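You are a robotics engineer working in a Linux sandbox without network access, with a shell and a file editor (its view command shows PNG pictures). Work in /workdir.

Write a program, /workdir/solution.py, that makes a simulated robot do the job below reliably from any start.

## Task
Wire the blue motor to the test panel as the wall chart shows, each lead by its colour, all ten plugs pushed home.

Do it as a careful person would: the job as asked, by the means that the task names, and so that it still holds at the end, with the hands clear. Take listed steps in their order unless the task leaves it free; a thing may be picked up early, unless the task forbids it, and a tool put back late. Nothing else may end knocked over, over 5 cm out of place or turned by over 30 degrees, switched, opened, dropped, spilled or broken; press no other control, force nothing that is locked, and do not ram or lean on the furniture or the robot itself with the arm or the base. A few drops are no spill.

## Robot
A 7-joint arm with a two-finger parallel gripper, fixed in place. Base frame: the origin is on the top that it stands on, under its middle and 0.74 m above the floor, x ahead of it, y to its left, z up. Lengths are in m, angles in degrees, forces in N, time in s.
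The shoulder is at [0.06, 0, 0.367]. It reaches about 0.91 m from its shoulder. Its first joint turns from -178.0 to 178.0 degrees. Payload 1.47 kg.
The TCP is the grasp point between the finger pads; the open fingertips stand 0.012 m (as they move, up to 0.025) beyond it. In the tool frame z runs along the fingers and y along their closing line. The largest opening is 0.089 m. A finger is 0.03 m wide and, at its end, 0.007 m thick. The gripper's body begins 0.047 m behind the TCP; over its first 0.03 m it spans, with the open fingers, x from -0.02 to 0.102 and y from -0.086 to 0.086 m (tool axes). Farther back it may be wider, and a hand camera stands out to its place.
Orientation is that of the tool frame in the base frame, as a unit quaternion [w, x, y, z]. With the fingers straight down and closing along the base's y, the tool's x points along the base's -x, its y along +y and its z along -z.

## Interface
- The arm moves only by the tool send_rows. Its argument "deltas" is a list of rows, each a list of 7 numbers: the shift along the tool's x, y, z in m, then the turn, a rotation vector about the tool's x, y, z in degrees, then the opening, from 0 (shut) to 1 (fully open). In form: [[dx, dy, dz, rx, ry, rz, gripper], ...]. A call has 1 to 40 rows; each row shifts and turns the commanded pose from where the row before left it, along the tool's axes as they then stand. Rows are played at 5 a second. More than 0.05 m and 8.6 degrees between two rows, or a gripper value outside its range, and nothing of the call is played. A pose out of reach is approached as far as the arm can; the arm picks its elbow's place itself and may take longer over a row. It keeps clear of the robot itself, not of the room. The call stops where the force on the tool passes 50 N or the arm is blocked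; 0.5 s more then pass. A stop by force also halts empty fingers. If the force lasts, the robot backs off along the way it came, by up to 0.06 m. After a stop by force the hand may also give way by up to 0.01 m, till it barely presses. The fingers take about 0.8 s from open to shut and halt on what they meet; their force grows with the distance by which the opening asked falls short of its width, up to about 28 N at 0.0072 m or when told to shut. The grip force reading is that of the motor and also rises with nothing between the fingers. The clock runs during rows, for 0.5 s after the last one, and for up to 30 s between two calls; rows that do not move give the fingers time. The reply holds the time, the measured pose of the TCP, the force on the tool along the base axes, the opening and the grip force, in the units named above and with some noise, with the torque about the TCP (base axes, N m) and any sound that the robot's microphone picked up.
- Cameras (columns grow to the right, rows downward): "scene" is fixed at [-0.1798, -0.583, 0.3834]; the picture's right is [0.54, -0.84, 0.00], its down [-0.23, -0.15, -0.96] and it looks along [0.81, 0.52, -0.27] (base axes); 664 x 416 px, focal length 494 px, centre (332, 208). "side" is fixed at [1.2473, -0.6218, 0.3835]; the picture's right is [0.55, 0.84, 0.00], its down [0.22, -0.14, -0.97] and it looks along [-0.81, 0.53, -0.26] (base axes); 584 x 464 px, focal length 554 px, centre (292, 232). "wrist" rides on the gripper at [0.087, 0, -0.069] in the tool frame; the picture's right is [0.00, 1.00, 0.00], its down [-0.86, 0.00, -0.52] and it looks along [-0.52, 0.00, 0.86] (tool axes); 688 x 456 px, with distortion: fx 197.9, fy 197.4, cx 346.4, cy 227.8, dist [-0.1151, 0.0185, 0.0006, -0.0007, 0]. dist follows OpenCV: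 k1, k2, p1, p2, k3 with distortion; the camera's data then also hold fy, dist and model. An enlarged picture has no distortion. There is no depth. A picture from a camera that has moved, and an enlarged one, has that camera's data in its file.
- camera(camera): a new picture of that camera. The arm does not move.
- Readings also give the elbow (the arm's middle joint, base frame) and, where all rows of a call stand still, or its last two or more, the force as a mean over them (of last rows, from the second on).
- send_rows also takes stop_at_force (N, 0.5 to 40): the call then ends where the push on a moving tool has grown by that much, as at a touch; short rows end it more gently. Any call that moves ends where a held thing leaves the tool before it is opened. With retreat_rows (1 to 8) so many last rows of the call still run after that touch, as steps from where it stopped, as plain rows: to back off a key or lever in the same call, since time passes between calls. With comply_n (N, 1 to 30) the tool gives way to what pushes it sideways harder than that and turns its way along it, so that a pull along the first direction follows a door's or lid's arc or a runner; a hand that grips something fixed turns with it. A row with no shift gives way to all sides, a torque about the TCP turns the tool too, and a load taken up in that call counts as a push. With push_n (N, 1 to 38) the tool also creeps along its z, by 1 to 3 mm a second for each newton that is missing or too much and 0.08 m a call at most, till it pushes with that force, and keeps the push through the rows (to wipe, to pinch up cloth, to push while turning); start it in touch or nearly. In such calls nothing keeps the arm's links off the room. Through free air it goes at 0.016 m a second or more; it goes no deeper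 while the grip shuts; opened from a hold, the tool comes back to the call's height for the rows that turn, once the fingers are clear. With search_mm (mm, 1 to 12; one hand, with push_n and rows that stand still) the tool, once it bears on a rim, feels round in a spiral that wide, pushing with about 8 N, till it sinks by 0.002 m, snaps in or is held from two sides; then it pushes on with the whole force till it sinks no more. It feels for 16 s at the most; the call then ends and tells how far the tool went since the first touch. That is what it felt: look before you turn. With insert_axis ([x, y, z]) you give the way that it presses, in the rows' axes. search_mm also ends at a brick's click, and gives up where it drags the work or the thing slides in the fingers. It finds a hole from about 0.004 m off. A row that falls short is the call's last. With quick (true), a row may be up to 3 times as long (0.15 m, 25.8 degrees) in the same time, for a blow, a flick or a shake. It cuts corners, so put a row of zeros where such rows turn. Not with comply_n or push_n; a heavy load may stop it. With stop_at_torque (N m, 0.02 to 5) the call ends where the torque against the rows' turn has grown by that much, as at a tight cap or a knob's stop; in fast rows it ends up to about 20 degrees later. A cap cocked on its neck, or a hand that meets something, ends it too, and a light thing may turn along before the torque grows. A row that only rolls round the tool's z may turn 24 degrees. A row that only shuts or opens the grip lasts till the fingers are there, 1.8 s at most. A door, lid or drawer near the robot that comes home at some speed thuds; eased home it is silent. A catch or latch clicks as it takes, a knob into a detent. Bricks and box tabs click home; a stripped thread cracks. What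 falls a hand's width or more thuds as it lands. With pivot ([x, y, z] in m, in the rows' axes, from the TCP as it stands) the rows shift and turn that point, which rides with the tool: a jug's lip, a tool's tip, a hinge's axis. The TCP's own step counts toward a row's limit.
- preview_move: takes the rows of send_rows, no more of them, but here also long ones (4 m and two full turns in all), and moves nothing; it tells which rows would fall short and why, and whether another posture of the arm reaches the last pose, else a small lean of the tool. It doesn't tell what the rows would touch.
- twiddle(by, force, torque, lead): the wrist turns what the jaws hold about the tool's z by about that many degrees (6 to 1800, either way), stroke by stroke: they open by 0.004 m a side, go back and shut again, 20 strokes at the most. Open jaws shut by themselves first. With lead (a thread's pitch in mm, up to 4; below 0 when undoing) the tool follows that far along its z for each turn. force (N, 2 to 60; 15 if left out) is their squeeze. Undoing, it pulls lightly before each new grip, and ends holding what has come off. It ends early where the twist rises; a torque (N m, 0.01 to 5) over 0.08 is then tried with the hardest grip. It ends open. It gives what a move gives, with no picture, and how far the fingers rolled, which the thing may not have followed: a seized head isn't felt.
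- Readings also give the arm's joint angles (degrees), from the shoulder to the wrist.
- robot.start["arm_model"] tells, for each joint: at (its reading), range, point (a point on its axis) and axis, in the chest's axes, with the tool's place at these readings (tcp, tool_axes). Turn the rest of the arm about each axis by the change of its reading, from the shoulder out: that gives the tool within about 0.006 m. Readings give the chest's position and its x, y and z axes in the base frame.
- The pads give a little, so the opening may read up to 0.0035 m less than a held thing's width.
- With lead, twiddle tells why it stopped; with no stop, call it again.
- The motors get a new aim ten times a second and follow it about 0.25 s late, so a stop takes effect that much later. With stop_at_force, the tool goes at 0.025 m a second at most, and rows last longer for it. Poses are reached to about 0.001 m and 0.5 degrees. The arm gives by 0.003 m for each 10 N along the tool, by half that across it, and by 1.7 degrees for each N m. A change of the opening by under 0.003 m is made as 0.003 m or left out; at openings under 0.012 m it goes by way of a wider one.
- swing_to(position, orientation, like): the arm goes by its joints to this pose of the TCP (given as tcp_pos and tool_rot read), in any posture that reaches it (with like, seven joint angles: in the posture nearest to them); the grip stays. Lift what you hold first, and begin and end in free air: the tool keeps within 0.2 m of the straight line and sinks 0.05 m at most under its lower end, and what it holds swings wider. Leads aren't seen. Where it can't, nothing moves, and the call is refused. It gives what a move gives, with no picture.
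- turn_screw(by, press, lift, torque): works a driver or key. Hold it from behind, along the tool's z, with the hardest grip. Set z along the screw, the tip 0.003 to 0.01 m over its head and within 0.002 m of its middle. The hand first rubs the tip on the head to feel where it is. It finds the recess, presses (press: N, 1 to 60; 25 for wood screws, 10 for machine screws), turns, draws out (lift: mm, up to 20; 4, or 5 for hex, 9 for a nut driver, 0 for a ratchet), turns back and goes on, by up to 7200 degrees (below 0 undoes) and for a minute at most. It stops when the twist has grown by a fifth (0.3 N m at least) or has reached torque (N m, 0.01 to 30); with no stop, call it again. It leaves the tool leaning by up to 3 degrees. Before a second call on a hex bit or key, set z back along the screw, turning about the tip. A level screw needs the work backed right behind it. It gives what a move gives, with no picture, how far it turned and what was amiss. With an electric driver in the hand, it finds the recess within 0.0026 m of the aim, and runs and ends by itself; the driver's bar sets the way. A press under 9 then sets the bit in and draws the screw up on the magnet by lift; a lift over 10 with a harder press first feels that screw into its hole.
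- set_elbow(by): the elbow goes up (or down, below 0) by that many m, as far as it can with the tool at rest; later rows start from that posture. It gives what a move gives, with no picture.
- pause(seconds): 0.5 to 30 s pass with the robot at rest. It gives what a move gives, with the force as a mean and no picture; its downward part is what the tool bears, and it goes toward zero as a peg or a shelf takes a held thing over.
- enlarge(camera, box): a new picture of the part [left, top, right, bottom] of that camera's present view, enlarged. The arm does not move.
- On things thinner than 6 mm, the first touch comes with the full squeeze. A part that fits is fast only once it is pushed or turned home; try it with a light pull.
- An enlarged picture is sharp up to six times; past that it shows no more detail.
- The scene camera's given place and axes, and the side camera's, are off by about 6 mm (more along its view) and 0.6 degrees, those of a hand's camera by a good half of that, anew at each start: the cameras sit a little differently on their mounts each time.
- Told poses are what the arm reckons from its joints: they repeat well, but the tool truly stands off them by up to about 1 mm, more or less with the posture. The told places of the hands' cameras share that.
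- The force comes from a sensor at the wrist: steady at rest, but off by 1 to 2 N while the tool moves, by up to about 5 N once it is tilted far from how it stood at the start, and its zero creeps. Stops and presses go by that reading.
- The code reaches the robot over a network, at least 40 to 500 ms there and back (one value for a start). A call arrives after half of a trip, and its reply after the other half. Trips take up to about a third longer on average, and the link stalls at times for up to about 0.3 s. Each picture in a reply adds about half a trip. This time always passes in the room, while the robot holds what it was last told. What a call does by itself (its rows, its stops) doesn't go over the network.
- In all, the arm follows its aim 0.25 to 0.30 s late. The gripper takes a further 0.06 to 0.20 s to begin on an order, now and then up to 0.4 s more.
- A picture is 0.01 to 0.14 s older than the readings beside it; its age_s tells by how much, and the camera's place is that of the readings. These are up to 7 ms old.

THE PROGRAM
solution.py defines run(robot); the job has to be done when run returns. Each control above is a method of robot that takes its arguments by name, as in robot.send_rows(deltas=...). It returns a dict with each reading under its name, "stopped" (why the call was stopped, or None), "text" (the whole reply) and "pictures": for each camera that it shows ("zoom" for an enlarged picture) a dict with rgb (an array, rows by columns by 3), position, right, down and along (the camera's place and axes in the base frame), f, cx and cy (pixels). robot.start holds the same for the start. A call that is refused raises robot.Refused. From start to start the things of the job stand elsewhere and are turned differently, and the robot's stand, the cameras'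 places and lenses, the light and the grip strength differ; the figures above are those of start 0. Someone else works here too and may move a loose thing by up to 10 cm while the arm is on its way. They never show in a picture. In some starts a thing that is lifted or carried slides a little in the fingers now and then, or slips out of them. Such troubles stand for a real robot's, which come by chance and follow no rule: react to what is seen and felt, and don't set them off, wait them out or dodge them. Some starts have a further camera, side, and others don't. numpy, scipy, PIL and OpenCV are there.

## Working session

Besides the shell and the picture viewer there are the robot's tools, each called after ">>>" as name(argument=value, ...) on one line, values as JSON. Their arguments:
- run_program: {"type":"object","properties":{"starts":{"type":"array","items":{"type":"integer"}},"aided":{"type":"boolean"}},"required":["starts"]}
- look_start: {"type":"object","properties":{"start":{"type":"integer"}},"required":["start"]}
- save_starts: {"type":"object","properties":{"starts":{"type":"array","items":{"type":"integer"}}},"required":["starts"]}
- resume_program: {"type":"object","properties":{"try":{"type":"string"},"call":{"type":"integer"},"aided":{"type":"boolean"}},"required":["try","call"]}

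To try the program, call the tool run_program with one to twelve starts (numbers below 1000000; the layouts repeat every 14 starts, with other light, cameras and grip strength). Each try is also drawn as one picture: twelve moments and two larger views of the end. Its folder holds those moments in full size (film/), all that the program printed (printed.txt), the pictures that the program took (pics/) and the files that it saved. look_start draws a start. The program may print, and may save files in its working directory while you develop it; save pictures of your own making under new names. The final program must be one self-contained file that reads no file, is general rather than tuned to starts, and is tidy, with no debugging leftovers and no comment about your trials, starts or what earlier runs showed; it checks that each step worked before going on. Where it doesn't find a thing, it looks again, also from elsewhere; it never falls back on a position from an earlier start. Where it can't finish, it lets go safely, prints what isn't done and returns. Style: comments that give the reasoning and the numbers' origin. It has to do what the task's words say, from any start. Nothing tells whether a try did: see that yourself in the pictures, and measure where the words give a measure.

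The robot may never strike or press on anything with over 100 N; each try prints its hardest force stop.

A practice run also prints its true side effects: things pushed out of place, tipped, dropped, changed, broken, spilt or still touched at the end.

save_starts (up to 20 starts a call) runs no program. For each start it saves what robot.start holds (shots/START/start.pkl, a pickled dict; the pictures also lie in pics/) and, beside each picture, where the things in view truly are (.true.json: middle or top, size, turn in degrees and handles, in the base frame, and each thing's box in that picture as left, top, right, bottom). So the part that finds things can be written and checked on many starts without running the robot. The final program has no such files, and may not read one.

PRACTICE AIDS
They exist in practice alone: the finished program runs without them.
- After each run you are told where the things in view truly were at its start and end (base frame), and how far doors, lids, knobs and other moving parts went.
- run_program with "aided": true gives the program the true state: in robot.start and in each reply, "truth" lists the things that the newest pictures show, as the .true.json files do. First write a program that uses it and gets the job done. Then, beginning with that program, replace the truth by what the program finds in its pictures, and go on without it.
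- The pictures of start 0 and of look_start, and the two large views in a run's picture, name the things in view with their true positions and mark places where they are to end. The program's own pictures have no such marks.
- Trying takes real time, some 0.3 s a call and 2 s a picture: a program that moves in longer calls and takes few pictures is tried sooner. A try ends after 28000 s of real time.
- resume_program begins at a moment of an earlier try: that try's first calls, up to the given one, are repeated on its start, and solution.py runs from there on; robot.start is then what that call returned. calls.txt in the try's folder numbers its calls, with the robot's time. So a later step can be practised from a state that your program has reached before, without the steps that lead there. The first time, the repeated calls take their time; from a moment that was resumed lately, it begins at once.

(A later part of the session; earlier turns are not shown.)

```bash
cd /workdir && cat src/70_plans.py
```

```text
# ------------------------------------------------------------------------- where the hand may go

# The pads' middle takes a plug this far behind its middle: they then lie on 0.021 m of its body,
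# and stay 0.009 m off the face when it is home.
PAD_BACK = 0.012
FINGER_HALF_WIDTH, FINGER_THICKNESS = 0.015, 0.007
TIP_CLEARANCE = 0.0012       # the fingertips shut this far over the bench
RELEASE_GAP = 0.021          # frees a plug, and leaves the fingers 0.004 m short of its neighbours
CARRY_HEIGHT = 0.095         # of a plug's axis: clear of the plugs that are in their sockets
LOOK_RISE = 0.08             # from this far over a grip the fingers do not hide the place
TRAVEL_HEIGHT = 0.24         # of the TCP: a swing may sink 0.05 m and still clears the devices
CABLE_SPAN = 0.385           # how far a cable reaches over the bench from a plug in its socket


def touch_height(lean, gap=0.024):
    """The TCP's height when the fingertips' lowest edge is on the bench."""
    return tip_reach(gap) * np.cos(lean) + FINGER_HALF_WIDTH * abs(np.sin(lean))


def gripping(point, yaw, lean):
    """The pose whose pads close on point, which is on something that lies on the bench."""
    height = touch_height(lean) + TIP_CLEARANCE
    return Pose(at_height(point - heading(yaw) * np.tan(lean) * (height - point[2]), height), yaw, lean)


def pin_in_hand(lean):
    """Where the pin's tip of a plug that was picked as planned is, in tool axes."""
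    pose = gripping(np.array([-PAD_BACK, 0, PLUG_RADIUS]), 0.0, lean)
    return (np.array([PLUG_TIP, 0, PLUG_RADIUS]) - pose.position) @ pose.axes


@functools.lru_cache(maxsize=None)
def hand_points(gap):
    """Points all over the hand's boxes, 0.01 m apart at most."""
    return np.concatenate([box_corners([np.linspace(*span, int(abs(span[1] - span[0]) / 0.01) + 2) for span in box])
                           for box in hand_boxes(gap)])


@dataclass(eq=False)
class End:
    """One end of a lead and the socket that it belongs in. It is inserted once its pin is in the
    hole, and home once it has snapped in. While it is loose, plug is where it is seen to lie, and
    line is the lead's middle line from there on."""
    colour: str
    device: Device
    index: int
    inserted: bool = False
    home: bool = False
    plug: Plug = None
    line: np.ndarray = None

    @property
    def socket(self):
        return self.device.socket(self.index)

    @property
    def outlet(self):
        """Where the cable leaves the plug once that is home."""
        return self.socket + (PLUG_END - PLUG_FRONT) * self.device.inward

    @property
    def roll(self):
        return self.facing(np.zeros(3), 0.0, 0.0, 0.0).roll

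    def facing(self, held, depth, lean, bank):
        """The pose that has held, a point in tool axes, so deep in the socket."""
        axes = tool_axes(self.device.yaw, lean, bank)
        return Pose(self.socket + depth * self.device.inward - axes @ held, self.device.yaw, lean, bank).rolled_near()

    def __str__(self):
        return f"the {self.colour} plug at the {self.device.name}"


class Room:
    """The solids round the work. The hand comes from above, so what is under an overhang counts too."""

    def __init__(self, kinematics, devices):
        self.kinematics, self.devices = kinematics, devices

    @property
    def outlines(self):
        """The corners of the solids that hide parts of the bench."""
        foot = [at_height(FOOT_RADIUS * heading(yaw), z) for yaw in np.arange(24) * 15 * DEG for z in (0.0, 0.02)]
        return [device.from_local(box_corners(box)) for device in self.devices for box in device.boxes] + [
            box_corners(BASE_PLATE), box_corners(ARM_BASE), np.array(foot)]

    def distance(self, points, plugged=()):
        """From each point to the nearest solid; the plugs of the ends in plugged are solids too."""
        solids = [(points, BASE_PLATE), (points, ARM_BASE)]
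        solids += [(device.to_local(points), box) for device in self.devices for box in device.boxes]
        solids += [(end.device.to_local(points - end.socket + end.device.centre),
                    ((-PLUG_RADIUS, PLUG_RADIUS), (-0.06, 0.0), (0.0, SOCKET_HEIGHT + PLUG_RADIUS))) for end in plugged]
        distances = []
        for local, box in solids:
            low, high = np.array(box).T
            outside = np.maximum(at_height(low, -1.0) - local, local - high)
            distances.append(np.linalg.norm(np.maximum(outside, 0), axis=-1))
        return np.min(distances, axis=0)

    def clearance(self, pose, gap, plugged=()):
        return float(self.distance(pose.position + hand_points(round(gap, 3)) @ pose.axes.T, plugged).min())

    def allows(self, pose, gap, margin=0.006):
        return self.clearance(pose, gap) >= margin and self.kinematics.posture(pose) is not None

    def allows_descent(self, pose, gap):
        """Whether the hand can come straight down to a pose, and press 0.005 m beyond it."""
        return self.allows(pose, gap) and all(self.kinematics.posture(pose.at_height(z)) is not None for z in
                                              (pose.position[2] - 0.005, CARRY_HEIGHT + 0.025, TRAVEL_HEIGHT))

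    def allows_path(self, poses, gap, load=np.zeros((0, 3))):
        """load: points of what is held, in tool axes."""
        return all(self.distance(pose.position + load @ pose.axes.T).min(initial=1) >= 0.01 and self.allows(pose, gap)
                   for pose in path_through(poses, 0.02, 12 * DEG))

    def bank(self, end, held, depths, lean, plugged):
        """The least bank with which the hand has room to move held through depths in a socket, or
        None. It takes one where a corner of the robot's plate stands before that socket."""
        for bank in np.array([0, 15, -15, 25, -25, 35, -35, 45, -45]) * DEG:
            poses = [end.facing(held, depth, lean, bank) for depth in np.linspace(*depths, 4)]
            if all(self.clearance(pose, RELEASE_GAP, plugged) > 0.003 and self.kinematics.posture(pose) is not None
                   for pose in poses):
                return bank
        return None

    def route(self, grip, end, plugged):
        """The poses that take a plug from its grip to 0.012 m before its socket, or None. It goes
        low and straight if it can, else round or over what is in the way."""
        pin, device = pin_in_hand(grip.lean), end.device
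        bank = self.bank(end, pin, (-0.012, PLUG_TIP - PLUG_FRONT), grip.lean, plugged)
        if bank is None:
            return None
        ready = end.facing(pin, -0.012, grip.lean, bank)
        # A banked hand comes down beside the obstacle, and then in from that side.
        beside = ready.shifted(np.sign(bank) * 0.02 * device.along)
        over = beside.shifted((CARRY_HEIGHT - SOCKET_HEIGHT) * UP)
        before = over.shifted(-0.03 * device.inward + np.sign(bank) * 0.03 * device.along)
        lifted = grip.shifted((CARRY_HEIGHT - PLUG_RADIUS) * UP)
        away = unit(0.7 * at_height(before.position - lifted.position, 0) - 0.07 * device.inward)
        high = (DEVICE_TOP + 0.025 - CARRY_HEIGHT) * UP
        for between in ([], [lifted.towards(before, 0.5).shifted(-0.06 * device.inward)], [lifted.shifted(0.07 * away)],
                        [lifted.shifted(high), before.shifted(high)]):
            poses = [lifted, *between, before]
            if self.allows_path(poses, 2 * PLUG_RADIUS, pin[None]):
                return [*poses, over, beside, ready]
        return None


# ------------------------------------------------------------------------------ what to do next

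@dataclass(eq=False)
class Lead:
    """tried lists the places where it was gripped, so that what failed is not simply repeated."""
    colour: str
    ends: list
    tried: list = field(default_factory=list)
    drags: int = 0

    @property
    def loose(self):
        return [end for end in self.ends if not end.inserted]

    def other(self, end):
        return self.ends[end is self.ends[0]]

    def tries_near(self, point, reach):
        return sum(np.linalg.norm((point - place)[:2]) < reach for place in self.tried)

    @property
    def loop(self):
        """The U in which it will lie once both plugs are home: a curve as long as its cable that
        leaves both of them straight."""
        t = np.linspace(0, 1, 25)[:, None]
        a, b = self.ends
        curves = [(1 - t) ** 2 * ((1 + 2 * t) * a.outlet - 3 * t * handle * a.device.inward)
                  + t ** 2 * ((3 - 2 * t) * b.outlet - 3 * (1 - t) * handle * b.device.inward)
                  for handle in np.arange(0.03, 0.3, 0.005)]
        return min(curves, key=lambda curve: abs(np.linalg.norm(np.diff(curve, axis=0), axis=1).sum() - CABLE_SPAN))


@dataclass
class Pick:
    """How a plug gets to its socket: the grip, the opening to come down with, and the way."""
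    end: End
    plug: Plug
    grip: Pose
    gap: float
    route: list


@dataclass
class Drag:
    """How a lead gets to a better place: it is pinched where it is so thick, and taken to goal.
    high tells that the way crosses a cable that is plugged in."""
    lead: Lead
    pinch: Pose
    thickness: float
    gap: float
    goal: Pose
    high: bool


def width_for_fingers(view, colour, point, yaw, thickness, own=None):
    """The opening with which the fingers come down between a lead, which runs through point towards
    yaw, and its neighbours, with from two of the map's pixels to 0.0055 m to spare on the inside.
    None if there is none."""
    span = (-FINGER_HALF_WIDTH - 0.002, FINGER_HALF_WIDTH + 0.002)
    free = view.width_free(colour, point, yaw, span, own or thickness / 2 + 0.005)
    half = min(free - FINGER_THICKNESS - 0.001, thickness / 2 + 0.0055)
    return 2 * half if half >= thickness / 2 + 2 * view.step else None


def plan_pick(room, view, end, plug, plugged, long_way=False, forecast=False):
    """A Pick, or None if the plug can't be taken as it lies. The wrist takes the short way round to
    the socket unless long_way is set, since the long one puts a twist into the lead. A plug that
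    points a little beyond the wrist's travel is gripped askew, and the pads turn it as they shut."""
    point = plug.point(-PAD_BACK)
    if view.read(view.inside, point) < 0.008:
        return None
    for skew in (0.0, 12 * DEG * np.sign(end.roll)):
        thickness = 2 * PLUG_RADIUS + 2 * FINGER_HALF_WIDTH * abs(np.sin(skew))
        gap = width_for_fingers(view, plug.colour, point, plug.yaw + skew, thickness, 1.0 if forecast else None)
        for lean in (6 * DEG, 12 * DEG, 1 * DEG) if gap else ():
            grip = gripping(point, plug.yaw + skew, lean).rolled_near(0.0 if long_way else end.roll)
            route = room.route(grip, end, plugged) if room.allows_descent(grip, gap) else None
            if route is not None:
                return Pick(end, plug, grip, gap, route)
    return None


def trailing(line, shifts):
    """How a cable follows when the start of its line is moved by each of the shifts. It is stiff
    over about 0.05 m, so it is taken as a chain of such links, each drawn after the one before but
    not pushed by it. Returns the joints, the last of which is the middle of a plug at the line's end."""
    joints = line[np.linspace(0, len(line) - 3, max(round(len(line) / 10), 1) + 1).astype(int)]
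    links = np.linalg.norm(np.diff(joints, axis=0), axis=1)
    chain = np.repeat(joints[None], len(shifts), axis=0)
    for _ in range(12):
        chain[:, 0] += shifts / 12
        for i, longest in enumerate(links):
            link = chain[:, i + 1] - chain[:, i]
            chain[:, i + 1] = chain[:, i] + unit(link) * np.minimum(np.linalg.norm(link, axis=1, keepdims=True), longest)
    return chain


def drawn_in(end, centres, pins):
    """The middles and pins' directions of loose plugs after the lead's other end has been plugged in."""
    pull = (end.outlet - centres - PLUG_END * pins) * [1, 1, 0]
    excess = np.maximum(np.linalg.norm(pull, axis=-1, keepdims=True) - CABLE_SPAN, 0)
    return centres + unit(pull) * excess, unit(pins - unit(pull) * excess / 0.04)


class Planner:
    """Chooses the next step from a map of the bench. Finished leads lie in loops before the sockets
    and bury what is there. So the leads go in a fixed order, the nearest to the devices first, and
    before any is begun, those that come later are pulled until their plugs lie beside the loops."""

    def __init__(self, room, view, leads):
        self.room, self.view, self.leads = room, view, leads
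        self.plugged = [end for lead in leads for end in lead.ends if end.inserted]
        self.distances = {}
        for lead in leads:
            self.find_ends(lead)
        self.loops = {lead: lead.loop for lead in leads}

    def find_ends(self, lead):
        """Notes what the map shows of a lead's loose ends."""
        view, loose = self.view, lead.loose
        fast = [end for end in lead.ends if end.inserted]
        plugs = [plug for plug in view.plugs(lead.colour) if not any(self.is_in_socket(plug, end) for end in fast)]
        plugs = plugs[:len(loose)]
        lines = [view.cable(lead.colour, plug.point(PLUG_FRONT)) for plug in plugs]
        # An end whose plug is not seen is where the cable is seen to run out.
        if len(lines) < len(loose):
            line = lines[0] if lines else view.cable(lead.colour, (fast or loose)[0].socket)
            lines += [None, None] if line is None else [line[::-1], line]
        found = list(zip(plugs + [None, None], lines))[:len(loose)]
        # The ends go to the devices as they lie, so that the lead is not crossed over itself.
        tips = [plug.centre if plug else line[0] if line is not None else None for plug, line in found]
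        if len(loose) == 2 and all(tip is not None for tip in tips):
            if (tips[0] - tips[1]) @ (loose[0].socket - loose[1].socket) < 0:
                found.reverse()
        for end, (plug, line) in zip(loose, found):
            end.plug, end.line = plug, line

    def is_in_socket(self, plug, end):
        """Whether a plug on the map is really the one in a socket, seen against the bench."""
        camera = self.view.camera
        raised = camera + (plug.centre - camera) * (camera[2] - end.socket[2]) / (camera[2] - plug.centre[2])
        return np.linalg.norm(raised - end.socket + PLUG_FRONT * end.device.inward) < 0.025

    def urgency(self, lead):
        """The key that leads are sorted by. First of all comes one whose socket the hand could no
        longer get at with the other plugs in."""
        others = [end for other in self.leads if other is not lead for end in other.ends]
        pin, depths = pin_in_hand(6 * DEG), (-0.012, PLUG_TIP - PLUG_FRONT)
        roomy = all(self.room.bank(end, pin, depths, 6 * DEG, others) is not None for end in lead.ends)
        lines = [end.line for end in lead.ends if end.line is not None]
        inward = unit(sum(device.inward for device in self.room.devices))
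        return roomy, -float(np.mean(np.concatenate(lines) @ inward)) if lines else np.inf

    def distance_from(self, leads):
        """A map of the distance to the nearest of the leads, in single precision to be read fast."""
        if leads not in self.distances:
            taken = np.zeros_like(self.view.seen)
            taken[0, 0] = True
            for lead in leads:
                taken |= self.view.masks[lead.colour]
            self.distances[leads] = (ndimage.distance_transform_edt(~taken) * self.view.step).astype(np.float32)
        return self.distances[leads]

    def beside_loops(self, lead, centres, pins):
        """How far plugs of a lead lie outside the ground that the leads before it cover; below 0 inside."""
        earlier = self.leads[:self.leads.index(lead)] + [other for other in self.leads if not other.loose]
        if not earlier:
            return np.ones(centres.shape[:-1])
        points = [[*self.loops[other], *(end.socket for end in other.ends)] for other in earlier]
        edges = ConvexHull(np.concatenate(points)[:, :2]).equations
        return np.min([((centres + ahead * pins)[..., :2] @ edges[:, :2].T + edges[:, 2]).max(axis=-1)
                       for ahead in (-PAD_BACK - FINGER_HALF_WIDTH, PLUG_FRONT)], axis=0)

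    def hindrance(self, lead, end, centres, pins):
        """How far plugs that lie so fall short of an easy pick; each shortfall is counted in m."""
        view, pads = self.view, centres - PAD_BACK * pins
        others = self.distance_from(tuple(other for other in self.leads if other is not lead))
        near_leads = np.min([view.read(others, pads + ahead * pins) for ahead in (-0.015, 0, 0.015, 0.035)], axis=0)
        outward = (centres - SHOULDER)[:, :2]
        radius = np.linalg.norm(outward, axis=1)
        roll = np.arctan2(outward[:, 1], outward[:, 0]) - np.arctan2(pins[:, 1], pins[:, 0]) + np.pi
        roll = np.abs(end.roll + wrap(roll - end.roll))
        # The arm picks from 0.20 to 0.68 m off its shoulder, and out to 0.75 m with the pin outwards.
        return (3 * np.maximum(0.028 - near_leads, 0) + 3 * np.maximum(0.035 - view.read(view.inside, centres), 0)
                + 2 * np.maximum(0.085 - self.room.distance(pads), 0)
                + 2 * np.maximum(0.035 - self.room.distance(pads - 0.09 * pins), 0)
                + 2 * np.maximum(radius - np.interp(roll, [0, np.pi], [0.65, 0.725]), 0) + 2 * np.maximum(0.22 - radius, 0)
                + 0.15 * np.clip(roll - 172 * DEG, 0, 0.6)
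                + np.maximum(0.035 - self.beside_loops(lead, centres, pins), 0))

    def pick(self, lead, end, **options):
        """A Pick for a loose end, unless it has been tried twice as it lies."""
        if end.plug is None or lead.tries_near(end.plug.centre, 0.008) >= 2:
            return None
        return plan_pick(self.room, self.view, end, end.plug, self.plugged, **options)

    def outlook(self, lead, first):
        """For plugging in one end first: whether the other can then be picked, and its hindrance."""
        second = lead.other(first)
        if second.inserted or second.plug is None:
            return second.inserted, 0.0
        centres, pins = drawn_in(first, second.plug.centre[None], heading(second.plug.yaw)[None])
        plug = Plug(lead.colour, centres[0], yaw_of(pins[0]))
        easy = (self.beside_loops(lead, centres, pins)[0] > 0.015
                and plan_pick(self.room, self.view, second, plug, self.plugged, forecast=True) is not None)
        return easy, float(self.hindrance(lead, second, centres, pins)[0] + 0.1 * np.linalg.norm(plug.centre - second.plug.centre))

    def drag_options(self, lead, end, tight):
        """(cost, Drag) for each place near an end where the fingers fit, and each way to move it.
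        With tight they need not fit, and push the neighbours aside."""
        view, line, plug, other = self.view, end.line, end.plug, lead.other(end)
        shifts = np.array([length * heading(yaw) for length in (0.025, 0.05, 0.08, 0.11, 0.15)
                           for yaw in np.arange(24) * 15 * DEG])
        lengths = np.linalg.norm(shifts, axis=1)
        fast = self.distance_from(tuple(each for each in self.leads if each is not lead and len(each.loose) < 2))
        # Places for the pads, by their distance behind the plug's middle. A bent cable takes 0.007 m.
        # Over its first 0.1 m, a cable that comes from a socket is in the air.
        places = [(0.005 * i - PLUG_FRONT, line[i], yaw_of(line[i - 3] - line[i + 3]), 0.007)
                  for i in range(12, min(len(line) - 6, 64 if other.inserted else 50), 2)]
        if plug is not None:
            places += [(back, plug.point(-back), plug.yaw, 2 * PLUG_RADIUS) for back in (-0.008, 0.002, 0.012, 0.022)]
        for back, point, yaw, thickness in places:
            gap = thickness + 0.004 if tight else width_for_fingers(view, lead.colour, point, yaw, thickness)
            index = int(np.clip(round((back + PLUG_FRONT) / 0.005), 0, len(line) - 6))
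            if gap is None or self.room.distance(point) < 0.06:
                continue
            rest = trailing(line[index:], shifts)
            behind = unit(rest[:, 0] - rest[:, min(2, rest.shape[1] - 1)])
            pushed = np.maximum(shifts @ unit(line[min(index + 20, len(line) - 1)] - line[index]), 0)
            usable = view.read(view.inside, point + shifts) > 0.025
            if back < 0.06:
                # So near the plug it goes with the hand, which turns it the way the cable trails.
                turns = np.clip(wrap(np.arctan2(behind[:, 1], behind[:, 0]) - yaw), -0.6, 0.6) * (pushed < 0.03)
                pins = np.column_stack([np.cos(yaw + turns), np.sin(yaw + turns), 0 * turns])
                centres = point + shifts + back * pins
            else:
                chain = trailing(line[index::-1], shifts)
                turns, centres, pins = 0 * lengths, chain[:, -1], unit(chain[:, -1] - chain[:, -2])
                usable &= shifts @ heading(yaw) < 0.3 * lengths
            if other.inserted:
                costs = self.hindrance(lead, end, centres, pins)
                span = max(CABLE_SPAN - PLUG_END - back - 0.01, np.linalg.norm(point - other.outlet) - 0.005)
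                usable &= np.linalg.norm(point + shifts - other.outlet, axis=1) < span
            else:
                far = rest[:, -1], unit(rest[:, -1] - rest[:, -2])
                if other.plug is not None:
                    far = far[0] - line[-3] + other.plug.centre, unit(far[1] - unit(line[-3] - line[max(len(line) - 13, 0)])
                                                                      + heading(other.plug.yaw))
                costs = np.minimum(
                    self.hindrance(lead, end, centres, pins) + self.hindrance(lead, other, *drawn_in(end, *far)),
                    self.hindrance(lead, other, *far) + self.hindrance(lead, end, *drawn_in(other, centres, pins)))
            crossing = np.min([view.read(fast, point + part * shifts) for part in np.linspace(0.2, 1, 9)], axis=0) < 0.02
            usable &= view.read(fast, point + shifts) > 0.02
            # The forecast is the more in doubt the longer the move and the farther from the plug.
            costs += (0.06 * lengths + 0.25 * pushed + 0.05 * abs(back) + 0.12 * crossing
                      + 0.05 * lead.tries_near(point, 0.02))
            for flip in (0.0, np.pi):
                pinch = gripping(point, yaw + flip, 0.0).rolled_near()
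                for i in np.flatnonzero(usable):
                    goal = Pose(pinch.position + shifts[i], pinch.yaw + turns[i], 0.0)
                    yield costs[i] + 1e-3 * abs(pinch.roll), Drag(lead, pinch, thickness, gap, goal, crossing[i])

    def drag(self, lead, tight=False):
        """The Drag that leaves a lead's loose ends best placed, or None."""
        options = [option for end in lead.loose if end.line is not None for option in self.drag_options(lead, end, tight)]
        descents = {}
        for _, drag in sorted(options, key=lambda option: option[0]):
            if id(drag.pinch) not in descents:
                descents[id(drag.pinch)] = self.room.allows_descent(drag.pinch, drag.gap)
            if (descents[id(drag.pinch)] and self.room.allows_descent(drag.goal, drag.gap)
                    and self.room.allows_path([drag.pinch, drag.goal], drag.gap)):
                return drag
        return None

    def step_for(self, lead):
        """A Pick that leaves the lead's other end easy; else a Drag; when drags have not helped, any Pick."""
        picks = [(self.outlook(lead, end), pick) for end in lead.loose if (pick := self.pick(lead, end))]
        picks.sort(key=lambda entry: (not entry[0][0], entry[0][1]))
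        if picks and (picks[0][0][0] or lead.drags >= 4):
            return picks[0][1]
        if lead.drags >= 6:
            for end in lead.loose:
                if pick := self.pick(lead, end, long_way=True):
                    return pick
        return self.drag(lead) or (picks[0][1] if picks else self.drag(lead, tight=True))

    def next_step(self):
        """A Pick or a Drag, or None if no loose end can be got at."""
        # A lead that is begun is finished first, unless it has defied ten drags.
        waiting = sorted((lead for lead in self.leads if lead.loose), key=lambda lead: (lead.drags // 10, len(lead.loose)))
        if all(len(lead.loose) == 2 for lead in waiting):
            for lead in waiting[1:]:
                threatened = any(self.beside_loops(lead, end.plug.centre, heading(end.plug.yaw)) < 0.015
                                 for end in lead.ends if end.plug is not None)
                if threatened and lead.drags < 2 and (drag := self.drag(lead)):
                    return drag
        return next(filter(None, map(self.step_for, waiting)), None)
```

```bash
cd /workdir && cat src/80_job.py src/90_run.py dev/debug.py dev/replay.py dev/common.py
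```

```text
# -------------------------------------------------------------------------------------- the job

class Job:
    def __init__(self, robot):
        self.robot = robot
        self.arm = Arm(robot)
        self.bench = None
        self.devices = []
        self.room = None
        self.leads = []

    @property
    def ends(self):
        return [end for lead in self.leads for end in lead.ends]

    @property
    def plugged(self):
        return [end for end in self.ends if end.inserted]

    # ---- finding things

    def view_from(self, place, yaw, lean):
        """Brings the hand camera to place, or as near to it as the arm reaches."""
        towards_robot = np.sign((SHOULDER - place) @ self.bench.along) * self.bench.along
        for shift in np.arange(0, 0.3, 0.03):
            for swerve in (0, 15 * DEG, -15 * DEG):
                for side in (towards_robot, heading(yaw_of(place - SHOULDER))):
                    pose = self.arm.pose_for_camera(place + shift * side, yaw + swerve, lean)
                    if self.arm.kinematics.posture(pose) is not None:
                        return self.arm.travel(pose)
        raise Trouble("a viewpoint is out of reach")

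    def locate_bench(self):
        """From the fixed cameras; failing that from the hand's, with the arm elsewhere."""
        pictures = self.robot.start["pictures"]
        names = sorted(pictures)
        for bearing in (0, -30 * DEG, 30 * DEG, None):
            for name in names:
                self.bench = find_bench(Picture(pictures[name]))
                if self.bench is not None:
                    return
            if bearing is not None:
                place = at_height(SHOULDER + 0.33 * heading(bearing), 0.42)
                self.arm.swing(Pose(place, bearing + np.pi, 0.0).rolled_near())
                pictures = {name: self.robot.camera(camera=name)["pictures"][name] for name in names}
        raise Trouble("the bench with the leads was not found")

    def overlook(self, along=0.0, inward=-0.04, lean=10 * DEG, height=0.40):
        """From 0.4 m over the leads the camera sees all of them, and the sockets."""
        self.view_from(self.bench.point(along, inward, height), self.bench.yaw, lean)

    def locate_devices(self):
        """Finds both rows of sockets, then looks at each from three sides. Returns their labels."""
        for along, inward in ((0, -0.04), (0.10, -0.08), (-0.10, -0.08), (0, 0.03), (0, -0.14)):
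            self.overlook(along, inward)
            for middle, half in ((0, 0.30), (-0.2, 0.2), (0.2, 0.2)):
                picture = self.arm.look([self.bench.point(middle + a, b, SOCKET_HEIGHT)
                                         for a in (-half, half) for b in (0.06, 0.32)])
                for device in find_devices(picture):
                    if all(np.linalg.norm(device.centre - known.centre) > 0.1 for known in self.devices):
                        device.blueness = blueness(picture, device)
                        self.devices.append(device)
                if len(self.devices) >= 2:
                    break
            if len(self.devices) >= 2:
                break
        else:
            raise Trouble("the sockets of the panel and the motor were not both found")
        self.devices.sort(key=lambda device: device.blueness)
        self.devices = [self.devices[0], self.devices[-1]]
        self.devices[0].name, self.devices[1].name = "panel", "motor"
        sightings, portraits, labels = [], [], []
        for device in self.devices:
            fronts = []
            for swerve, lean, height in ((-30, 20, 0.27), (0, 30, 0.21), (30, 20, 0.27), (-10, 25, 0.24), (10, 35, 0.24)):
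                self.view_from(at_height(device.centre - 0.2 * device.inward, height),
                               device.yaw + swerve * DEG, lean * DEG)
                picture = self.arm.look(device.label_plate)
                for seen in find_devices(picture):
                    pixels = ring_pixels(picture, seen)
                    if pixels is not None and np.linalg.norm(seen.centre - device.centre) < 0.12:
                        sightings.append((picture, device, pixels))
                        fronts.append((abs(swerve), socket_labels(picture, seen), picture))
                        device.centre, device.yaw = seen.centre, seen.yaw
                legible = [front for front in fronts if front[1] is not None]
                if len(fronts) >= 3 and legible:
                    break
            if len(fronts) < 2 or not legible:
                raise Trouble(f"the {device.name}'s sockets could not be made out")
            _, glyphs, picture = min(legible, key=lambda front: front[0])
            labels.append(glyphs)
            portraits.append(picture)
        self.arm.mount, misfit = calibrate(self.devices, sightings)
        if misfit > 0.001:
            raise Trouble("the views of the sockets do not agree")
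        for device, picture in zip(self.devices, portraits):
            device.lettering = lettering(Picture(picture.data, self.arm.mount), device)[0]
        self.room = Room(self.arm.kinematics, self.devices)
        # From now on the bench's middle is 0.14 m before the faces, half way along them.
        faces = np.mean([device.centre for device in self.devices], axis=0)
        self.bench.centre = at_height(faces - 0.14 * self.bench.inward, 0.0)
        return labels

    def relocate(self, device):
        """Finds a device again: it stands loose on the bench, and may have been moved."""
        for back, height, swerve in ((0.22, 0.28, 0), (0.28, 0.32, 25), (0.28, 0.32, -25)):
            self.view_from(at_height(device.centre - back * device.inward, height), device.yaw + swerve * DEG, 20 * DEG)
            found = find_again(self.arm.look(device.from_local(box_corners(((-0.2, 0.2), (-0.1, 0.1), (0.06, 0.11))))), device)
            if found is not None:
                log("relocated", device.name, np.round(device.to_local(found.centre), 4), round((found.yaw - device.yaw) / DEG, 1))
                device.centre, device.yaw = found.centre, found.yaw
                return
        raise Trouble(f"the {device.name} is not where it was")

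    def read_wiring(self, labels):
        """The steeper views look over a device that hides the chart's foot."""
        for along, inward, lean, height in ((0, -0.04, 38, 0.40), (0, 0.09, 25, 0.50), (0.1, 0.02, 38, 0.40),
                                            (-0.1, 0.09, 20, 0.52), (0.1, 0.12, 15, 0.52), (0, -0.10, 38, 0.40)):
            self.overlook(along, inward, lean * DEG, height)
            picture = self.arm.look([self.bench.point(a, b, z) for a in (-0.3, 0.3) for b, z in ((0.38, 0.0), (0.45, 0.38))])
            wiring = read_chart(picture, self.bench, self.devices, labels)
            if wiring is not None:
                self.leads = [Lead(colour, [End(colour, *socket) for socket in sockets]) for colour, sockets in wiring.items()]
                return
        raise Trouble("the chart could not be read")

    def survey(self, along=0.0):
        """Maps all the leads from above, in two enlarged pictures that also show the devices' letters."""
        self.overlook(along, -0.03, -4 * DEG)
        pictures = [self.arm.look([self.bench.point(a * side, b, 0) for a in (-0.03, 0.46) for b in (-0.22, 0.25)])
                    for side in (-1, 1)]
        for device in self.devices:
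            likenesses = [likeness for picture in pictures if (likeness := lettering_likeness(picture, device)) is not None]
            log("   letters", device.name, np.round(likenesses, 2))
            if max(likenesses, default=1) < 0.5:
                self.relocate(device)
        return LeadMap(pictures, self.room.outlines, self.bench.point(0, 0, PLUG_RADIUS), self.bench.yaw - np.pi / 2,
                       ((-0.52, 0.52), (-0.26, 0.28)), 0.001)

    def close_look(self, grip, point):
        """Maps the bench round point from over a grip."""
        if not self.arm.move(grip.shifted(LOOK_RISE * UP)):
            raise Trouble("the hand was stopped over the bench")
        ranges = ((-0.065, 0.05), (-0.045, 0.045))
        corners = [point + a * heading(grip.yaw) + b * heading(grip.yaw + np.pi / 2) for a, b in itertools.product(*ranges)]
        return LeadMap([self.arm.look(corners)], self.room.outlines, point, grip.yaw, ranges, 0.0005)

    def inspect(self, device, height):
        """Looks straight down along a device's face. Returns how far the plugs that are in its
        sockets stand proud, by their End."""
        self.view_from(at_height(device.centre - 0.012 * device.inward, height), device.yaw, 0.0)
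        ranges = ((-0.085, 0.01), (-0.095, 0.095))
        picture = self.arm.look([device.centre + a * device.inward + b * device.along for a, b in itertools.product(*ranges)])
        view = LeadMap([picture], self.room.outlines, device.centre, device.yaw, ranges, 0.0005)
        gaps = {end: view.proudness(end.colour, end.socket, device.yaw) for end in self.ends if end.device is device}
        log("inspect", device.name, {end.colour: gap and round(gap * 1000, 1) for end, gap in gaps.items()})
        return {end: gap for end, gap in gaps.items() if gap is not None}

    # ---- gripping

    def rise(self):
        """Goes up slowly: a cable that hangs on a finger would drag its device along. Where one
        pulls, the hand sinks and gives way to it."""
        arm = self.arm
        for _ in range(8):
            slack = arm.force
            if arm.pose.position[2] > TRAVEL_HEIGHT - 0.005 or arm.move(arm.pose.at_height(TRAVEL_HEIGHT), guard=5):
                return
            log("caught", arm.position, arm.force - slack)
            arm.move(arm.pose.shifted(0.02 * unit(at_height(arm.force - slack, 0.0)) - 0.02 * UP), guard=5)
        raise Trouble("the hand is caught in a cable")

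    def let_go(self, gap=RELEASE_GAP):
        """Opens, draws the fingers straight off what they held, and goes up."""
        arm = self.arm
        arm.grip(gap)
        if arm.pose.bank:
            arm.move(arm.pose.shifted(-0.06 * arm.axes[:, 2]), guard=8)
        self.rise()

    def take(self, grip, gap, thinnest, thickest):
        """Comes down until the fingertips touch the bench, backs off a little and shuts. Returns
        how much higher than planned the grip is."""
        arm = self.arm
        if abs(arm.asked_gap - gap) > 0.001:
            arm.grip(gap)
        level = touch_height(grip.lean, gap)
        # The arm reckons its height to 0.001 m, so this is short of the bench but not of a cable.
        if not (arm.move(grip.shifted(0.025 * UP)) and arm.move(grip.at_height(level + 0.002), guard=4)):
            raise Trouble("the fingers came down on something")
        arm.move(grip.at_height(level - 0.002))
        touched = arm.position[2]
        if touched > level + 0.002:
            raise Trouble("the fingers stand on something")
        arm.move(grip.at_height(touched + TIP_CLEARANCE + 0.0003))
        arm.grip(0.0)
        if not thinnest < arm.gap < thickest:
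            raise Trouble(f"the fingers shut at {arm.gap:.4f} m")
        return arm.position[2] - touched - TIP_CLEARANCE

    def drag(self, drag):
        """Pinches a lead, moves it and lays it down again."""
        arm, colour = self.arm, drag.lead.colour
        arm.grip(drag.gap)
        arm.travel(drag.pinch.at_height(TRAVEL_HEIGHT))
        point = at_height(drag.pinch.position, PLUG_RADIUS)
        view = self.close_look(drag.pinch, point)
        # The camera looks along the lead, so its place to the side is true whatever its height.
        offsets = (view.points[view.masks[colour]] - point) @ view.directions.T
        aside = offsets[(np.abs(offsets[:, 0]) < FINGER_HALF_WIDTH) & (np.abs(offsets[:, 1]) < 0.016), 1]
        if len(aside) * view.step ** 2 < 0.015 * 2 * CABLE_RADIUS:
            raise Trouble(f"the {colour} lead is not where it was")
        shift = np.median(aside) * view.directions[1]
        pinch = drag.pinch.shifted(shift)
        gap = width_for_fingers(view, colour, point + shift, pinch.yaw, drag.thickness) or drag.thickness + 0.004
        if not self.room.allows(pinch, gap, 0.002):
            raise Trouble(f"there is no room to pinch the {colour} lead")
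        # The pads give, so one cable reads 0.003 m and two read over 0.006 m.
        self.take(pinch, gap, 0.0008, 1.8 * drag.thickness - 0.0064)
        # It is lifted over the plugs that lie about, or over the cables that come from the sockets.
        lift = (0.075 if drag.high else 0.016) * UP
        lifted = arm.pose.shifted(lift)
        if not arm.move(lifted, drag.goal.shifted(lift), guard=5):
            log("snagged", arm.position, arm.force)
            gone = np.linalg.norm((arm.pose.position - lifted.position)[:2])
            arm.move(lifted.towards(arm.pose, 1 - 0.045 / max(gone, 0.045)).at_height(arm.pose.position[2]), guard=8)
        arm.move(arm.pose.at_height(pinch.position[2] + 0.002), guard=4)
        self.let_go(drag.thickness + 0.009)

    def pick(self, pick):
        """Looks at the plug from close by, and takes it. Returns the plan as it then stands, and how
        much lower than planned the plug is in the fingers."""
        arm, end = self.arm, pick.end
        arm.grip(pick.gap)
        arm.travel(pick.grip.at_height(TRAVEL_HEIGHT))
        for _ in range(3):
            view = self.close_look(pick.grip, pick.plug.centre)
            plugs = [plug for plug in view.plugs(end.colour) if abs(wrap(plug.yaw - pick.plug.yaw)) < 1.0]
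            if not plugs:
                raise Trouble(f"the {end.colour} plug is not where it was")
            before, pick = pick, plan_pick(self.room, view, end, plugs[0], self.plugged, abs(pick.grip.roll - end.roll) > np.pi)
            if pick is None or abs(pick.grip.yaw - before.grip.yaw) > 1.0:
                raise Trouble(f"the {end.colour} plug can't be taken as it lies")
            if np.linalg.norm(pick.plug.centre - before.plug.centre) < 0.012:
                break
        # Across its flats or its corners, the body reads 0.0127 to 0.0141 m.
        lower = self.take(pick.grip, pick.gap, 0.0110, 0.0148)
        log("picked roll", round(pick.grip.roll / DEG), "lean", round(pick.grip.lean / DEG), "bank", round(pick.route[-1].bank / DEG), "skew", round(wrap(pick.grip.yaw - pick.plug.yaw) / DEG), "gap", arm.gap, "lower", round(lower, 4))
        return pick, lower

    def find_hole(self, end, ready):
        """From ready, with the pin 0.012 m before the socket, gets the pin into the hole. Returns how
        deep it is and the force on the free hand, or None."""
        arm, device = self.arm, end.device
        around = [end.socket + a * device.inward + b * device.along for a in (-0.075, 0.02) for b in (-0.02, 0.02)]
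        ring = find_ring(arm.look(around), end.socket, device)
        log("ring", None if ring is None else np.round(device.to_local(ring) - device.to_local(end.socket), 4))
        if ring is not None:
            # Seen from above, a ring that looks too high may as well be too far: half is taken.
            ready = ready.shifted(((ring - end.socket) @ device.along) * device.along + 0.5 * (ring - end.socket)[2] * UP)
        # The pin finds the hole from 0.002 m off. If the plug slid in the fingers, it is too high or too low.
        for aside, up in ((0, 0), (0, 0.003), (0, -0.003), (0, 0.006), (0.0025, 0), (-0.0025, 0)):
            start = ready.shifted(0.008 * device.inward + aside * device.along + up * UP)
            arm.settle(start, 0.0005, guard=6)
            slack = arm.force
            arm.move(arm.pose.shifted(0.014 * device.inward), step=0.002, guard=9)
            depth = float((arm.position - start.position) @ device.inward) - 0.004
            log("in", round(depth, 4), np.round((arm.force - slack) @ np.array([device.along, device.inward, UP]).T, 1))
            if depth > 0.004:
                return depth, slack
            arm.move(arm.pose.shifted(-0.007 * device.inward))
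        return None

    def plug_in(self, pick):
        """Takes a plug to its socket and pushes it in; if that fails, it goes back the way it came."""
        arm, end = self.arm, pick.end
        pick, lower = self.pick(pick)
        passed, entry = [], None
        for pose in pick.route:
            if not arm.move(pose.shifted(lower * UP), guard=7) or arm.gap < 0.011:
                break
            passed.append(arm.pose)
        else:
            entry = self.find_hole(end, arm.pose)
        if entry is None:
            if arm.gap > 0.0008:
                arm.move(*reversed(passed), pick.grip.shifted(0.002 * UP), guard=10)
            raise Trouble(f"{end} did not get into its socket")
        depth, slack = entry
        end.inserted = True
        # The catch begins 0.013 m in. A hand that gets 0.006 m farther without a snap is slipping.
        end.home = arm.heard("snap") or self.push(end.device, slack, 0.019 - depth)
        self.let_go()

    def push(self, device, slack, room):
        """Pushes towards a face, harder by 2 to 6 N a step, until the plug snaps home, the force is
        more than the 35 N that plugs take at most, or the hand has gone room. Ends slack. Returns
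        whether it snapped."""
        arm, start = self.arm, self.arm.position
        trace = []
        for _ in range(30):
            free = arm.move(arm.pose.shifted(0.0025 * device.inward), step=0.00125)
            force, gone = (slack - arm.force) @ device.inward, (arm.position - start) @ device.inward
            trace.append(f"{gone * 1000:.1f}:{force:.0f}")
            snapped = arm.heard("snap")
            if snapped or not free or force > 37 or gone > room:
                break
        log("push", snapped, " ".join(trace))
        arm.move(arm.pose.shifted(((arm.position - arm.pose.position) @ device.inward) * device.inward))
        return snapped

    def press_home(self, end, proud):
        """Takes a plug that stands proud by its boot. The fingers then push on the body's shoulder,
        which carries more than friction on its sides does."""
        arm = self.arm
        pads = np.array([0.0, 0.0, tip_reach(0.01) - 0.008])
        depth = PLUG_REAR - PLUG_FRONT - FINGER_HALF_WIDTH - 0.001
        bank = self.room.bank(end, pads, (depth - proud, depth), 0.0, [other for other in self.plugged if other is not end])
        if bank is None:
            raise Trouble(f"there is no room to press {end} home")
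        grip = end.facing(pads, depth - proud, 0.0, bank)
        above = grip.shifted(-0.06 * grip.axes[:, 2])
        arm.grip(RELEASE_GAP)
        arm.travel(above.at_height(TRAVEL_HEIGHT))
        if not (arm.move(above) and arm.settle(grip, 0.0007, guard=5)):
            raise Trouble(f"something is in the way over {end}")
        arm.grip(0.0)
        log("boot", arm.gap)
        # The boot reads 0.008 to 0.009 m.
        if arm.gap > 0.006:
            self.push(end.device, arm.force, proud + 0.005)
        self.let_go()

    # ---- the whole

    def secure(self, device):
        """Checks a device's plugs by sight, and presses home those that stand proud."""
        mine = [end for end in self.ends if end.device is device]
        for presses_left in (2, 1, 0):
            gaps = self.inspect(device, 0.30)
            if any(end.inserted and end not in gaps for end in mine):
                self.relocate(device)
                gaps = self.inspect(device, 0.33)
            # A plug that is home measures 0.001 to 0.0025 m off the face, one before its catch 0.005 m more.
            for end in mine:
                end.inserted, end.home = end in gaps, gaps.get(end, 1) < 0.004
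            proud = [end for end in gaps if not end.home]
            if not proud or not presses_left:
                return
            for end in proud:
                self.press_home(end, gaps[end] - 0.0015)

    def carry_out(self, step):
        if isinstance(step, Drag):
            log(step.lead.colour, "Drag", "plug" if step.thickness > 0.01 else "cable", np.round(step.pinch.position[:2], 3), np.round((step.goal.position - step.pinch.position)[:2], 3), round((step.goal.yaw - step.pinch.yaw) / DEG), "HIGH" if step.high else "")
            step.lead.tried.append(step.pinch.position)
            step.lead.drags += 1
            self.drag(step)
            return
        log(step.end, "Pick")
        lead = next(lead for lead in self.leads if step.end in lead.ends)
        lead.tried.append(step.plug.centre)
        self.plug_in(step)
        lead.drags = 0
        if not step.end.home:
            self.secure(step.end.device)

    def wire(self):
        """Works until all plugs are seen to be home, nothing more can be got at, or it has taken
        four times the steps that a tidy bench needs."""
        sides, in_order = [0.0, 0.12, -0.12], False
        for _ in range(60):
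            try:
                if len(self.plugged) == len(self.ends):
                    for device in self.devices:
                        self.secure(device)
                    if len(self.plugged) == len(self.ends):
                        return
                planner = Planner(self.room, self.survey(sides[0]), self.leads)
                if not in_order:
                    self.leads.sort(key={lead: planner.urgency(lead) for lead in self.leads}.get)
                    in_order = True
                    log("order", [lead.colour for lead in self.leads])
                step = planner.next_step()
                if step is not None:
                    sides = [0.0, 0.12, -0.12]
                    self.carry_out(step)
                elif not (sides := sides[1:]):
                    return
            except Trouble as trouble:
                log("TROUBLE", trouble)
                self.let_go(max(self.arm.asked_gap, RELEASE_GAP))


def run(robot):
    job = Job(robot)
    try:
        job.locate_bench()
        job.read_wiring(job.locate_devices())
        job.wire()
    except (Trouble, robot.Refused) as trouble:
        print(f"Stopped: {trouble}.")
        with contextlib.suppress(Trouble, robot.Refused):
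            job.let_go(max(job.arm.asked_gap, RELEASE_GAP))
    missing = [str(end) for end in job.ends if not end.home]
    if not job.ends:
        print("Not done: no lead is plugged in.")
    elif missing:
        print(f"Not done: {', '.join(missing)}.")
    else:
        print("All ten plugs are home.")


# ---- development only
import pickle as _pickle
_JOB=[None]; _N=[0]
def log(*a):
    j=_JOB[0]
    with open('log.txt','a') as f: print(f"[{_N[0]} t{j.arm.reply['clock']:.0f}]",*a,file=f)
class _Spy:
    def __init__(s,robot): s.__dict__['r']=robot
    def __getattr__(s,k):
        v=getattr(s.r,k)
        if k in ('start','Refused') or not callable(v): return v
        def f(**kw):
            _N[0]+=1
            r=v(**kw)
            with open('trace.txt','a') as g:
                print(_N[0],k,{a:b for a,b in kw.items() if a not in ('deltas',)},len(kw.get('deltas',[])),'t',r.get('clock'),r.get('tcp_pos'),'F',r.get('force'),'gap',r.get('finger_gap'),'J',r.get('joint angles'),'STOP' if r.get('stopped') else '',r.get('stopped') or '',[l for l in r['text'].splitlines() if 'heard' in l or 'short' in l or 'reach' in l],file=g)
            if k=='enlarge':
                a=_JOB[0].arm
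                _pickle.dump(dict(data=r['pictures']['zoom'],tcp=a.position,axes=a.axes,gap=a.gap,mount=a.mount,pose=(a.pose.position,a.pose.yaw,a.pose.lean),truth=r.get('truth')),open(f'look{_N[0]:04d}.pkl','wb'))
            return r
        return f
_init=Job.__init__
def _i(self,robot):
    _init(self,_Spy(robot)); _JOB[0]=self
Job.__init__=_i
_pinit=Planner.__init__
def _p(self,room,view,leads):
    j=_JOB[0]
    _pickle.dump(dict(bench=(j.bench.centre,j.bench.yaw),devices=[(d.centre,d.yaw,d.name,0,d.lettering) for d in j.devices],mount=j.arm.mount,
        leads=[(l.colour,[(e.device.name,e.index,e.inserted,e.home) for e in l.ends],l.tried,l.drags) for l in leads],n=_SURVEY[0]),open(f'state{_SURVEY[0]:04d}.pkl','wb'))
    _pinit(self,room,view,leads)
Planner.__init__=_p
_SURVEY=[0]
_survey=Job.survey
def _s(self,*a):
    _ov=self.overlook
    def ov(*a,**k):
        _ov(*a,**k); _SURVEY[0]=_N[0]+2
    self.overlook=ov
    try: return _survey(self,*a)
    finally: del self.overlook
Job.survey=_s
_run=run
def run(robot):
    _run(robot)
    _JOB[0].survey()
from common import *
import lib,time
lib.log=lambda *a: None
class R: pass
def job_at(run,n):
    S=state(run,n); r=R(); r.start=pickle.load(open(f"/workdir/shots/{int(run.split('start')[1])%14}/start.pkl",'rb'))
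    job=Job(r); job.bench=S['bench']; job.devices=S['devices']; job.room=Room(job.arm.kinematics,job.devices)
    W={d.name:d for d in job.devices}
    if 'leads' in S: job.leads=[Lead(c,[End(c,W[d],i,a,h) for d,i,a,h in E],t,k) for c,E,t,k in S['leads']]
    else: job.leads=[Lead(c,[End(c,W[d],i,h,h) for cc,d,i,h in S['ends'] if cc==c]) for c in COLOURS]
    pics=[look(run,S['n']-1),look(run,S['n'])]
    m=LeadMap(pics,job.room.outlines,job.bench.point(0,0,PLUG_RADIUS),job.bench.yaw-np.pi/2,((-0.52,0.52),(-0.26,0.28)),0.001)
    return job,m,pics,S['n']
if __name__=='__main__':
    ims=[]
    for a in sys.argv[3:]:
        run,ns=a.split(':')
        for n in ns.split(','):
            job,m,pics,n=job_at(run,int(n)); t=time.time()
            P=Planner(job.room,m,job.leads)
            if not job.plugged and not any(l.tried for l in job.leads): job.leads.sort(key={l:P.urgency(l) for l in job.leads}.get)
            step=P.next_step()
            print(run,n,''.join(l.colour[2] for l in job.leads).replace('d','r').replace('e','g').replace('u','b').replace('l','y').replace('a','k'),None if step is None else str(step.end) if isinstance(step,Pick) else ('drag',step.lead.colour,step.thickness,bool(step.high)),round(time.time()-t,1))
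            loose=[e for e in job.ends if not e.inserted]
            im=np.ascontiguousarray(draw_map(m,pics,[e.plug for e in loose if e.plug],[e.line for e in loose])[::-1])
            px=lambda p: tuple(int(round(v)) for v in (p-m.points[0,0])@m.directions.T/m.step)
            for l in job.leads: cv2.polylines(im,[np.array([px(p) for p in l.loop])],False,PAL[l.colour],1)
            if isinstance(step,Drag): cv2.arrowedLine(im,px(step.pinch.position),px(step.goal.position),(255,255,255),3)
            if isinstance(step,Pick): cv2.circle(im,px(step.plug.centre),22,(255,255,255),2)
            ims.append(label(im[::-1][40:-40,60:-60],f'{run[4:]} {n}'))
    tile(ims,int(sys.argv[1]),int(sys.argv[2]))
import sys, pickle, glob, json
sys.path.insert(0,'/workdir/dev')
from lib import *
def load_log(f):
    L=pickle.load(open(f,'rb'))
    bench=Bench(*L['bench']); devs=[Device(*d) for d in L['devices']]
    pics=[]
    for d,h in L['pics']:
        p=Picture(d,L['mount']); p.hidden=h; pics.append(p)
    return L,bench,devs,pics
def save(name,im): cv2.imwrite('/workdir/v/'+name,np.clip(im,0,255).astype(np.uint8)[:,:,::-1])
PAL={'red':(255,0,0),'green':(0,255,0),'blue':(0,80,255),'yellow':(255,255,0),'black':(255,0,255)}
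def draw_map(m,pics,plugs=(),lines=()):
    im=np.zeros(m.points.shape)
    for p in pics:
        c,s=p.sample(m.points); im[s]=c[s]
    im[~m.top]*=0.5
    for c,k in m.masks.items(): im[k]=0.3*im[k]+0.7*np.array(PAL[c])
    im=np.ascontiguousarray(np.clip(im,0,255).astype(np.uint8))
    px=lambda p: tuple(int(round(v)) for v in (p-m.points[0,0])@m.directions.T/m.step)
    for l in lines:
        if l is not None:
            for p in l: cv2.circle(im,px(p),0,(255,255,255),-1)
    for p in plugs:
        cv2.arrowedLine(im,px(p.centre),px(p.point(0.03)),(0,255,255),1,tipLength=0.3)
    return im[::-1]
def look(run,n):
    d=pickle.load(open(f'/workdir/runs/{run}/look{n:04d}.pkl','rb'))
    p=Picture(d['data'],d['mount']); p.info=d
    for ranges in hand_boxes(d['gap'])[:1] + hand_boxes(d['gap'])[5:]:
        p.hidden |= p.outline(d['tcp'] + box_corners(ranges) @ d['axes'].T)
    return p
def state(run,n=9999):
    fs=[f for f in sorted(glob.glob(f'/workdir/runs/{run}/state*.pkl')) if int(f[-8:-4])<=n]
    S=pickle.load(open(fs[-1],'rb')); S['bench']=Bench(*S['bench']); S['devices']=[Device(*d) for d in S['devices']]
    return S
def tile(ims,cols,w=None):
    if w: ims=[cv2.resize(np.ascontiguousarray(np.clip(i,0,255).astype(np.uint8)),(w,int(i.shape[0]*w/i.shape[1])),interpolation=cv2.INTER_AREA) for i in ims]
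    H=max(i.shape[0] for i in ims); W=max(i.shape[1] for i in ims)
    out=np.zeros((H*((len(ims)+cols-1)//cols),W*cols,3),np.uint8)
    for k,i in enumerate(ims): out[k//cols*H:k//cols*H+i.shape[0],k%cols*W:k%cols*W+i.shape[1]]=i
    save('a.png',out)
def label(im,t):
    im=np.ascontiguousarray(np.clip(im,0,255).astype(np.uint8)); s=im.shape[1]/500
    cv2.putText(im,str(t),(4,int(22*s)),0,0.8*s,(255,0,255),max(1,int(2*s))); return im
```

```bash
cd /workdir && cat dev/maps.py; python dev/maps.py 2 900 013_start5:99 013_start8:99 011_start0:27 013_start11:99
```

```text
from common import *
# maps.py cols width run:n,n  -> plain survey orthophotos (wall at the top)
ims=[]
for a in sys.argv[3:]:
    run,ns=a.split(':')
    for n in ns.split(','):
        S=state(run,int(n)); b=S['bench']
        pts=grid(b.point(0,0,PLUG_RADIUS),b.along,-b.inward,(-0.46,0.46),(-0.22,0.24),0.001)
        im=np.zeros(pts.shape)
        for k in (S['n']-1,S['n']):
            p=look(run,k); c,s=p.sample(pts); im[s]=c[s]
        ims.append(label(im,f"{run[4:]} {S['n']}"))
tile(ims,int(sys.argv[1]),int(sys.argv[2]))
```

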